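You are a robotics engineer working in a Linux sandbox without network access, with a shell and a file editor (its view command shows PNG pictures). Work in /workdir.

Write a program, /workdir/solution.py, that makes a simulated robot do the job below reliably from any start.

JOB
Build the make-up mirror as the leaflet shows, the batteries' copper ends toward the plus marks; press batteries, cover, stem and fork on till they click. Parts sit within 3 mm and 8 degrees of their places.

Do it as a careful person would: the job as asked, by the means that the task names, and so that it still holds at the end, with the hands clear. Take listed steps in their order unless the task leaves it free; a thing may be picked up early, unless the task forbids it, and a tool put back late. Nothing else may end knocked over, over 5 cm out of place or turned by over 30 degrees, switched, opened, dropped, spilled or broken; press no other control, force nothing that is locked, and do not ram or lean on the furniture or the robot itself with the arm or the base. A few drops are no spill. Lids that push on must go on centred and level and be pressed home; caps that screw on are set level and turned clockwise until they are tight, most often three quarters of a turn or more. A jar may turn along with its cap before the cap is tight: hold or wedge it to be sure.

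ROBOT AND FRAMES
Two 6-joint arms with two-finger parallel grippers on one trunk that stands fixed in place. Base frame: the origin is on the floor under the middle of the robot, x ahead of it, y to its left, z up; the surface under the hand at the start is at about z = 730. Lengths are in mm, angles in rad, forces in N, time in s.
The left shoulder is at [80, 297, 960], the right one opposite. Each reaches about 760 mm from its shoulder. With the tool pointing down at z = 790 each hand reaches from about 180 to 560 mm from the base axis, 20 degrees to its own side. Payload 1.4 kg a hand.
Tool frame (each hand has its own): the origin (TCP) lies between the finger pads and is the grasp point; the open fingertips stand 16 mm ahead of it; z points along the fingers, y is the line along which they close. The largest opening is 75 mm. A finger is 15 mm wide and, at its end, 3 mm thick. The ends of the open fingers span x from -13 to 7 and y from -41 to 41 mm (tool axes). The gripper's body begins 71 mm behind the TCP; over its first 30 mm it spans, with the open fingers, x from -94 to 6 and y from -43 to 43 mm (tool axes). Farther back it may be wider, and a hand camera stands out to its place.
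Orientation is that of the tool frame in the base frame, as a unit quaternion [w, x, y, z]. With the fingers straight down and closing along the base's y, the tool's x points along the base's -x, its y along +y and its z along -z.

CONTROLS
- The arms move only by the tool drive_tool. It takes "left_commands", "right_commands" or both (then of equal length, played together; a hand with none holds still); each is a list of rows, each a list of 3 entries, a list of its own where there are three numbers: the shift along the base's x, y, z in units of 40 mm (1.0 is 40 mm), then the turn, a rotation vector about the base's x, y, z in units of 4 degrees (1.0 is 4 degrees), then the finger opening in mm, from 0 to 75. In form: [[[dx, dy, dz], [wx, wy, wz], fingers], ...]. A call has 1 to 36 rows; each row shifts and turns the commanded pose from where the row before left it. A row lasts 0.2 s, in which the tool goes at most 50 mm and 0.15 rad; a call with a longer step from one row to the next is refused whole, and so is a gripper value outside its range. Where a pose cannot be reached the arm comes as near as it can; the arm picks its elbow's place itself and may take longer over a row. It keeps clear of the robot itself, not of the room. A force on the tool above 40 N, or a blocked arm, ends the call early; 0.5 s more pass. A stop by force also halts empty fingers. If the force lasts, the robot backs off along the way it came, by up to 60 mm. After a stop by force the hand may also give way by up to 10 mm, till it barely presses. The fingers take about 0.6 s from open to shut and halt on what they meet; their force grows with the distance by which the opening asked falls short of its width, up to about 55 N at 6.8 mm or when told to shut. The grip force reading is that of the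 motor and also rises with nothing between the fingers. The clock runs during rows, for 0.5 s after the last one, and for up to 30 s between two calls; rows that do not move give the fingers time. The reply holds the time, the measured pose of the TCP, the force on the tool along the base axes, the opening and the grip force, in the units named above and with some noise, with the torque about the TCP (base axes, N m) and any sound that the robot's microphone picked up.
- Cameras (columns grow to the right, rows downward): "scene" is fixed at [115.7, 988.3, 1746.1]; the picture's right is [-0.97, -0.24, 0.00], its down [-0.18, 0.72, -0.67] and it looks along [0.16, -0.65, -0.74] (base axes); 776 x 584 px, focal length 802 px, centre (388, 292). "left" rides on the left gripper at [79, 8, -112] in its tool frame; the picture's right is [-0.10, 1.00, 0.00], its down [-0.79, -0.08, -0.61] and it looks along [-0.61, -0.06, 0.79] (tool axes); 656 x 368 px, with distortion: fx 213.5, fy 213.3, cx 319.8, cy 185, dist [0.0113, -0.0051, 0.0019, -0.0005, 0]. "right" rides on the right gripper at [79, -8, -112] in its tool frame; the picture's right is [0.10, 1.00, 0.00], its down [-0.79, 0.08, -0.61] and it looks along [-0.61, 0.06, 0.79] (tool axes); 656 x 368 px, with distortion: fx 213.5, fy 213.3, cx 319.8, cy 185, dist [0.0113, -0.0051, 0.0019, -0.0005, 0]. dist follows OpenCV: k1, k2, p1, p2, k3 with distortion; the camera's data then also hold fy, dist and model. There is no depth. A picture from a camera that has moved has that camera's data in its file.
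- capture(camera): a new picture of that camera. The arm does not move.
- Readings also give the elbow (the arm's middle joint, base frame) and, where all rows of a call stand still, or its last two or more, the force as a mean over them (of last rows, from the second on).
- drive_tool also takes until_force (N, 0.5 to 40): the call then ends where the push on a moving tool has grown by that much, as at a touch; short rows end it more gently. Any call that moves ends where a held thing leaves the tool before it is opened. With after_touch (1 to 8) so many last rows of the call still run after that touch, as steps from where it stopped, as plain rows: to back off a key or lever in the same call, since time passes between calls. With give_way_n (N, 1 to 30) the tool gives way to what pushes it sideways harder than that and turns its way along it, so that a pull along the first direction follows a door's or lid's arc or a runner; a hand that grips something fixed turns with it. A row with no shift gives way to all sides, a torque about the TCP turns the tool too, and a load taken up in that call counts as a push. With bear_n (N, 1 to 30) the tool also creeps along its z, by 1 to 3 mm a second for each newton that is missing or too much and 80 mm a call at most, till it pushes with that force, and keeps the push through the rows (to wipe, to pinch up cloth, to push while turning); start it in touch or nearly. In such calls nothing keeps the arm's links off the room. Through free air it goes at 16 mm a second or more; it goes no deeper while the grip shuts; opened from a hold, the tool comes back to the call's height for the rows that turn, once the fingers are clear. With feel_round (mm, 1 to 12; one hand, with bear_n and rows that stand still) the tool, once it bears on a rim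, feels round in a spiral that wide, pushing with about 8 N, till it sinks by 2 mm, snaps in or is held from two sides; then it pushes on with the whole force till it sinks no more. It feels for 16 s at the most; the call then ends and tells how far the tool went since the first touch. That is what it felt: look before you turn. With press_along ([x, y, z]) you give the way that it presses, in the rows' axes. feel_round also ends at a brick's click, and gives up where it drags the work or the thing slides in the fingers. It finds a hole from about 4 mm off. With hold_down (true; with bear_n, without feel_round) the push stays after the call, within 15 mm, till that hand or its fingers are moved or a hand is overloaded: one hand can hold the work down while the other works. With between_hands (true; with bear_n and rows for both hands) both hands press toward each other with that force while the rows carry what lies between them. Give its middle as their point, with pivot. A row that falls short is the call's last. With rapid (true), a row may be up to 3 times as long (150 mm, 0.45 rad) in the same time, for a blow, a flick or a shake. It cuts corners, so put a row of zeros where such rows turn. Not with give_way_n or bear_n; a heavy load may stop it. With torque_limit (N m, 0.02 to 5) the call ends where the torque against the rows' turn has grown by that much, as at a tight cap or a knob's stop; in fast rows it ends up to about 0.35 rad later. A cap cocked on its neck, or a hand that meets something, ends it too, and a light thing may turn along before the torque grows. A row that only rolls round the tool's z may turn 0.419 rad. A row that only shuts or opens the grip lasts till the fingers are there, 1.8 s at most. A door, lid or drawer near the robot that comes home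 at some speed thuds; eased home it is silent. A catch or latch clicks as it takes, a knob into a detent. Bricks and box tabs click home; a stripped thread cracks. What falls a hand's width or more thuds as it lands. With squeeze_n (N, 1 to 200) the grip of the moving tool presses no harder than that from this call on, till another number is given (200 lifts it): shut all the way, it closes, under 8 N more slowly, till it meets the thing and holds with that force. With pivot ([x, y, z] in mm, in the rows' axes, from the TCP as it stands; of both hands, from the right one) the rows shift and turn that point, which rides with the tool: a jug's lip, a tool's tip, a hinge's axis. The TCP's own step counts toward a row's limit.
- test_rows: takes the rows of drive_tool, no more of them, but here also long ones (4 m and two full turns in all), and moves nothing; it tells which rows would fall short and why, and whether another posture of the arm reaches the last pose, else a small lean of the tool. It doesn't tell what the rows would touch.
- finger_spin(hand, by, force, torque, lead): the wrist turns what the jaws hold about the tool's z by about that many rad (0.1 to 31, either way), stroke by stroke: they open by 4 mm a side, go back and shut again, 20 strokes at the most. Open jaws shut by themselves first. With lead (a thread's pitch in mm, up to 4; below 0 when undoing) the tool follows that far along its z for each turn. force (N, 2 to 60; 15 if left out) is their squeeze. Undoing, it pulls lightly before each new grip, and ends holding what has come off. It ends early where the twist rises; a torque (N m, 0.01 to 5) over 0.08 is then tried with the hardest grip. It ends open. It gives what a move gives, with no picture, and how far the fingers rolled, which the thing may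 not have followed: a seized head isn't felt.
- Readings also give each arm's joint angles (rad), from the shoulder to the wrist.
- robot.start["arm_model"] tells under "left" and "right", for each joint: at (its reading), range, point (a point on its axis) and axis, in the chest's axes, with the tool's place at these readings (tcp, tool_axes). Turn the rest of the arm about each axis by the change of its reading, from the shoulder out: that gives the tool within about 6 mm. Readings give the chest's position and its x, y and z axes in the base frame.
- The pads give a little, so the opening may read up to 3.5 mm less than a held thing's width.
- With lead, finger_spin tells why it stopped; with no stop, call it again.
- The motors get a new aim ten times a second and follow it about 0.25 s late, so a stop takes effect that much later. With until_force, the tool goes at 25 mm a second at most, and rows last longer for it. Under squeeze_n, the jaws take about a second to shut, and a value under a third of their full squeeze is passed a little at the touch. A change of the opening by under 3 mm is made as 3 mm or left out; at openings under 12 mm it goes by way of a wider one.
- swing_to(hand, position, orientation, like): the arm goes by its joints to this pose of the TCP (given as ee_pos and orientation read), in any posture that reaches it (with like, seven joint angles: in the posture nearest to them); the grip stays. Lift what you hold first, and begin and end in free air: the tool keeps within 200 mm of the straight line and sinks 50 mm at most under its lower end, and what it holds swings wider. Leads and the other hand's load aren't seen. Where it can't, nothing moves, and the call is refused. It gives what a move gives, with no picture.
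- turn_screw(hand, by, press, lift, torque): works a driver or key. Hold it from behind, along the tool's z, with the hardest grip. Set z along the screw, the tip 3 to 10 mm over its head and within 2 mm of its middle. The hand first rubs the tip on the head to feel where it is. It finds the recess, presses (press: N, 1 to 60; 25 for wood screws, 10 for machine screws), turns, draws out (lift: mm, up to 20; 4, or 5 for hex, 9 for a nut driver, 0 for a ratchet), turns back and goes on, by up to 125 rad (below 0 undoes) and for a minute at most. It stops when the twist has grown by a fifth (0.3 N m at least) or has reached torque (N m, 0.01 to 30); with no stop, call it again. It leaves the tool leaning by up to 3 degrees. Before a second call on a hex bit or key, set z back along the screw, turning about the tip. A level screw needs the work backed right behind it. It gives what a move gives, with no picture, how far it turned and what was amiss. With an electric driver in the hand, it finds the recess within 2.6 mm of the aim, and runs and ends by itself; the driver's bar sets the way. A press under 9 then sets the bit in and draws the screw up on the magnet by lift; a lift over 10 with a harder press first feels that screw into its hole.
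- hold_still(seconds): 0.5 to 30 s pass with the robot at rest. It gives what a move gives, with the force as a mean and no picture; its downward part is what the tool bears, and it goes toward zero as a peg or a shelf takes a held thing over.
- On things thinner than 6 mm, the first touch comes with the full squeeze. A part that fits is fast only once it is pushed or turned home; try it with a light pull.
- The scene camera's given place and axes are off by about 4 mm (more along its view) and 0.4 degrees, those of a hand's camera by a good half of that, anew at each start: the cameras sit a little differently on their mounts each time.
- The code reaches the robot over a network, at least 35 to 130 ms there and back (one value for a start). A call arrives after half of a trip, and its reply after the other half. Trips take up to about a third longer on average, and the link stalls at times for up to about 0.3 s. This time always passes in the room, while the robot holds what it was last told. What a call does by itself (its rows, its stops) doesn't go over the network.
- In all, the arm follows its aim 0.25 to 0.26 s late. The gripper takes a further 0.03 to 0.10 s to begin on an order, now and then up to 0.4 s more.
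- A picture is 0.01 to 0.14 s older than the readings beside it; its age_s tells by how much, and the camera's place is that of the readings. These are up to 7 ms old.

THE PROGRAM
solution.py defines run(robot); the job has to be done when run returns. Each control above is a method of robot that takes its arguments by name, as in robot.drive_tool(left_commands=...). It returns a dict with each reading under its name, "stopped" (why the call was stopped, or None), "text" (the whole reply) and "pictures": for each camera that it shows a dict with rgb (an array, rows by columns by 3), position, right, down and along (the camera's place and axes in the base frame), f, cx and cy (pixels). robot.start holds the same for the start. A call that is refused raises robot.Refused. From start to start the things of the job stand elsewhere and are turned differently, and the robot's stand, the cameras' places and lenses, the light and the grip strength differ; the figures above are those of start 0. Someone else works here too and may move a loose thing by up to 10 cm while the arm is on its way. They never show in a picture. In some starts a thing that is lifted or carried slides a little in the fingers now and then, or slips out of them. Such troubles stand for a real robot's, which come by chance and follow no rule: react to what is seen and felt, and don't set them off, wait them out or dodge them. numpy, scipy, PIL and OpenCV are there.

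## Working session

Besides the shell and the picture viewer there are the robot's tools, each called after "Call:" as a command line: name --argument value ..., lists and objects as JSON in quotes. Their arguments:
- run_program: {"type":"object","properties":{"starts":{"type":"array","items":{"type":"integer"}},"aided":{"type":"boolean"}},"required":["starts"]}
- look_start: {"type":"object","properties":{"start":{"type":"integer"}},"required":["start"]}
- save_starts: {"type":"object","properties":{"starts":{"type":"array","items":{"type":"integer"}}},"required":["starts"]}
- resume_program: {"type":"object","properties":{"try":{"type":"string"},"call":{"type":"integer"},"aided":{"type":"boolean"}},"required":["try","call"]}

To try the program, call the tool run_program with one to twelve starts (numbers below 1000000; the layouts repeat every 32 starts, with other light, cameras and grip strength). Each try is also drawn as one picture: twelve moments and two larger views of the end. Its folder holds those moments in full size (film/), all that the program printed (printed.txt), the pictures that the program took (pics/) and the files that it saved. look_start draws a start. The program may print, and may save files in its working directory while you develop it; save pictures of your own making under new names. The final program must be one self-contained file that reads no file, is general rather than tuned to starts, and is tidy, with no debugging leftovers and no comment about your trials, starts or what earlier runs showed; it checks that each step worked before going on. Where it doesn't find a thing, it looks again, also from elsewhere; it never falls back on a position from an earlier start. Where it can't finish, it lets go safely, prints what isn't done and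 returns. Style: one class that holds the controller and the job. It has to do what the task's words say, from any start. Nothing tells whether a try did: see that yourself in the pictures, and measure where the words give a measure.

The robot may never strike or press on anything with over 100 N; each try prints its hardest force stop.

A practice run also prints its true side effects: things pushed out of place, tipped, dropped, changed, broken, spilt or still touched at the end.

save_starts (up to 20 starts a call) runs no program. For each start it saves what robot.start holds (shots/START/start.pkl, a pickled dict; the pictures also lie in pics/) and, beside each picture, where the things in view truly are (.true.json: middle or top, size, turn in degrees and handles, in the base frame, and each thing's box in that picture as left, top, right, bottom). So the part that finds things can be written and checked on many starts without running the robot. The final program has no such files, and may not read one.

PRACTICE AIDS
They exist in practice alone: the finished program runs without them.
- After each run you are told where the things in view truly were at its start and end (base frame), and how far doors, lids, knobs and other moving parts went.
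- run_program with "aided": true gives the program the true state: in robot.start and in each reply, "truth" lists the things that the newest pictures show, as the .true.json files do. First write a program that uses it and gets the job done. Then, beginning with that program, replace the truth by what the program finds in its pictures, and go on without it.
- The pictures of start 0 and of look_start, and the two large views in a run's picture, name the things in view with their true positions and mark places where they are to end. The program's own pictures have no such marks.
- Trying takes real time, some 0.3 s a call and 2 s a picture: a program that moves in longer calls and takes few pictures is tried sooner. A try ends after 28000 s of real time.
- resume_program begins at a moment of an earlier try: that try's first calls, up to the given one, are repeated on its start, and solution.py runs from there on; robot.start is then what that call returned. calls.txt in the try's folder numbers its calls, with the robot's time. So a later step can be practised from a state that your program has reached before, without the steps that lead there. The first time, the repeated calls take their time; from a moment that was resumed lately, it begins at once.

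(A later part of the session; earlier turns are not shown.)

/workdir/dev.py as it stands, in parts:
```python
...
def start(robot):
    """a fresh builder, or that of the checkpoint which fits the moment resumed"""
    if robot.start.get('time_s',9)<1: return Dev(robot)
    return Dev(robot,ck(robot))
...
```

```bash
cd /workdir && cat runs/080_*/printed.txt runs/081_*/printed.txt | sort | uniq -c; grep -l slipped runs/080_*/printed.txt runs/081_*/printed.txt; grep -n -B32 -A6 "was held up" solution.py | cut -c1-160; python -c "
import numpy as np
a=np.radians(24);print('box height if rolled about own axis',14.4*(np.cos(a)+np.sin(a)),' if pitched',50*np.sin(a)+14.4*np.cos(a))"
cat > s_probe.py <<'E'
def run(robot):
    print(robot.start.get('stopped'), '|', robot.start['text'][:1400])
E
cp s_probe.py solution.py
```

```text
      2 Trouble: the dish slipped out of the fingers.
      3 Trouble: the first battery slipped out of the fingers.
      1 Trouble: the fork is not home.
      1 Trouble: the mirror slipped out of the fingers.
      1 Trouble: the right arm was held up.
      1 Trouble: the second battery is not where it was.
      2 Trouble: the second battery slipped out of the fingers.
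      1 Trouble: the second battery was missed by the fingers.
      1 Trouble: the stem is not where it was.
      2 Trouble: the stem slipped out of the fingers.
runs/080_start1015/printed.txt
runs/080_start1018/printed.txt
runs/080_start1020/printed.txt
runs/080_start1022/printed.txt
runs/081_start1023/printed.txt
runs/081_start1026/printed.txt
1216-        self.commanded[hand], self.order[hand] = self.read_pose(hand), backward(hand, self.read_pose(hand))
1217-        with suppress(self.robot.Refused):
1218-            self.reply = self.robot.swing_to(hand=hand, position=self.reply[hand + '_ee_pos'],
1219-                                             orientation=self.reply[hand + '_orientation'], like=self.reply[hand + '_joint angles'])
1220-            self.adrift.discard(hand)
1221-
1222-    def leaning(self, hand, q, point):
1223-        """How far the motors have to be told beyond the posture q for the point to push down with one newton."""
1224-        return -jacobian(hand, q, point)[2] / STIFFNESS
1225-
1226-    def trailing(self, hand, q):
1227-        """The matrix that turns what is learnt of an arm into how far its joints stay behind their orders in the posture q."""
1228-        name = self.held(hand)
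1229-        load = middle_of(self.things[name].kind, forward(hand, q) @ self.on_anchor(name)) if name else None
1230-        return np.c_[np.eye(6), -self.leaning(hand, q, load) if name else np.zeros(6)]
1231-
1232-    def order_for(self, hand, q, heading):
1233-        """What the motors have to be told for the joints to come to rest at q, each from the side that its heading gives."""
1234-        torques = burden(hand, q)
1235-        lag = (FRICTION + LOAD_FRICTION * np.abs(torques)) * heading + self.trailing(hand, q) @ self.trail[hand]
1236-        return self.reading(hand, q) + flex(STIFFNESS * lag - torques) + lag
1237-
1238-    def follow(self, hand, path, opening=None, free=False, **options):
1239-        """Follows the postures of a path. If it runs slowly through free air, it teaches how the joints trail."""
1240-        start = turned = last = self.posture(hand)
1241-        heading, orders = np.zeros(6), []
1242-        for q in path:
1243-            moves = np.abs(q - last) > 0.15 * DEG
1244-            turned = np.where(moves & (np.sign(q - last) != heading), last, turned)
1245-            heading, last = np.where(moves, np.sign(q - last), heading), np.where(moves, q, last)
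1246-            orders.append(self.order_for(hand, np.where(heading, q, start), heading))
1247-        if not self.send(hand, orders, opening, **options):
1248:            raise Failure('the %s arm was held up' % hand)
1249-        now, doubt = self.posture(hand), self.trail_doubt[hand]
1250-        doubt += np.diag(np.square(TRAIL_SPREAD)) * min(0.01 + 0.3 * norm(now - start), 0.3)
1251-        ran = free & ((now - turned) * heading > 0.25 * DEG) & ((last - turned) * heading > 0.5 * DEG)
1252-        H, error = self.trailing(hand, now)[ran], (path[-1] - now)[ran]
1253-        cover = H @ doubt @ H.T + np.diag(TRAIL_NOISE[ran] ** 2)
1254-        gain, limit = doubt @ H.T @ np.linalg.inv(cover), 2.5 * np.sqrt(np.diag(cover))
box height if rolled about own axis 19.012062250344975  if pitched 33.491886743843466
```

Call:
resume_program --try "081_start1024" --call 251 --aided true

```text
start 1024: the program ran to its end; ended at 539 s after 0 calls; force stops 0; side effects: none; picture: runs/084_start1024/film.png
truly, at the start (base frame, mm): earring dish middle [373.0, -172.0, 752.0], turned 54.0 degrees; round mirror middle [502.0, -108.0, 799.0], turned -86.0 degrees; battery middle [230.0, 201.0, 737.0], turned -80.0 degrees; battery middle [381.0, 280.0, 747.0], turned 146.0 degrees; battery cover middle [557.0, 287.0, 749.0], turned 114.0 degrees; mirror stem middle [275.0, -112.0, 750.0], turned 122.0 degrees; mirror fork middle [483.0, 424.0, 749.0], turned 74.0 degrees; mirror base middle [422.0, 112.0, 758.0], turned -86.0 degrees; blue work board middle [402.0, 111.0, 766.0], turned -86.0 degrees
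truly, at the end (base frame, mm): earring dish middle [426.0, 48.0, 774.0], turned -20.0 degrees; round mirror middle [422.0, 112.0, 934.0], turned -86.0 degrees; battery middle [431.0, 177.0, 773.0], turned -86.0 degrees; battery middle [405.0, 175.0, 774.0], turned -87.0 degrees; battery cover middle [418.0, 176.0, 774.0], turned -86.0 degrees; mirror stem middle [422.0, 112.0, 812.0], turned -87.0 degrees; mirror fork middle [422.0, 112.0, 896.0], turned 94.0 degrees; mirror base middle [422.0, 112.0, 758.0], turned -86.0 degrees; blue work board middle [402.0, 111.0, 766.0], turned -86.0 degrees; make-up mirror leaflet middle [757.0, 118.0, 863.0], turned -90.0 degrees
None | time_s: 539.4
left_ee_pos: [418.4, 155.4, 1006.9]
left_orientation: [0.272, 0.632, 0.68, -0.255]
left_contact_force: [0.9, -0.6, -0.9]
left_moment: [0.04, 0.0, -0.03]
left_finger_gap: 32.7
left_finger_force: 0.1
left_joint angles: [0.171, 0.269, 0.0, 1.482, 1.168, 0.833, -1.241]
left_elbow: [149.1, 285.0, 1213.8]
right_ee_pos: [168.3, -186.7, 1291.4]
right_orientation: [0.435, 0.135, 0.795, 0.401]
right_contact_force: [1.2, 0.6, -0.3]
right_moment: [-0.06, -0.05, 0.04]
right_finger_gap: 0.0
right_finger_force: 42.1
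right_joint angles: [1.189, -0.73, 0.0, 1.33, 1.335, 2.152, 1.119]
right_elbow: [2.1, -445.0, 1157.1]
right hand out of reach, approached as far as the arm can: row 17 (row 17: joint 4 at its end (1 is at the shoulder); short by 13.0 mm and 0.07 rad)
right joints allow a turn about the tool's z of: [1.047, -0.175]
chest position: [0.0, -0.2, 959.9]
chest axes: [[1.0, 0.0, 0.0], [0.0, 1.0, 0.0], [0.0, 0.0, 1.0]]
```

```bash
cd /workdir && cp old/solution_080.py solution.py && cmp solution.py runs/081_start1024/solution.py && echo restored; ls runs/082_start1024/pics | tail -4
```

```text
restored
311_scene.json
311_scene.png
313_scene.json
313_scene.png
```

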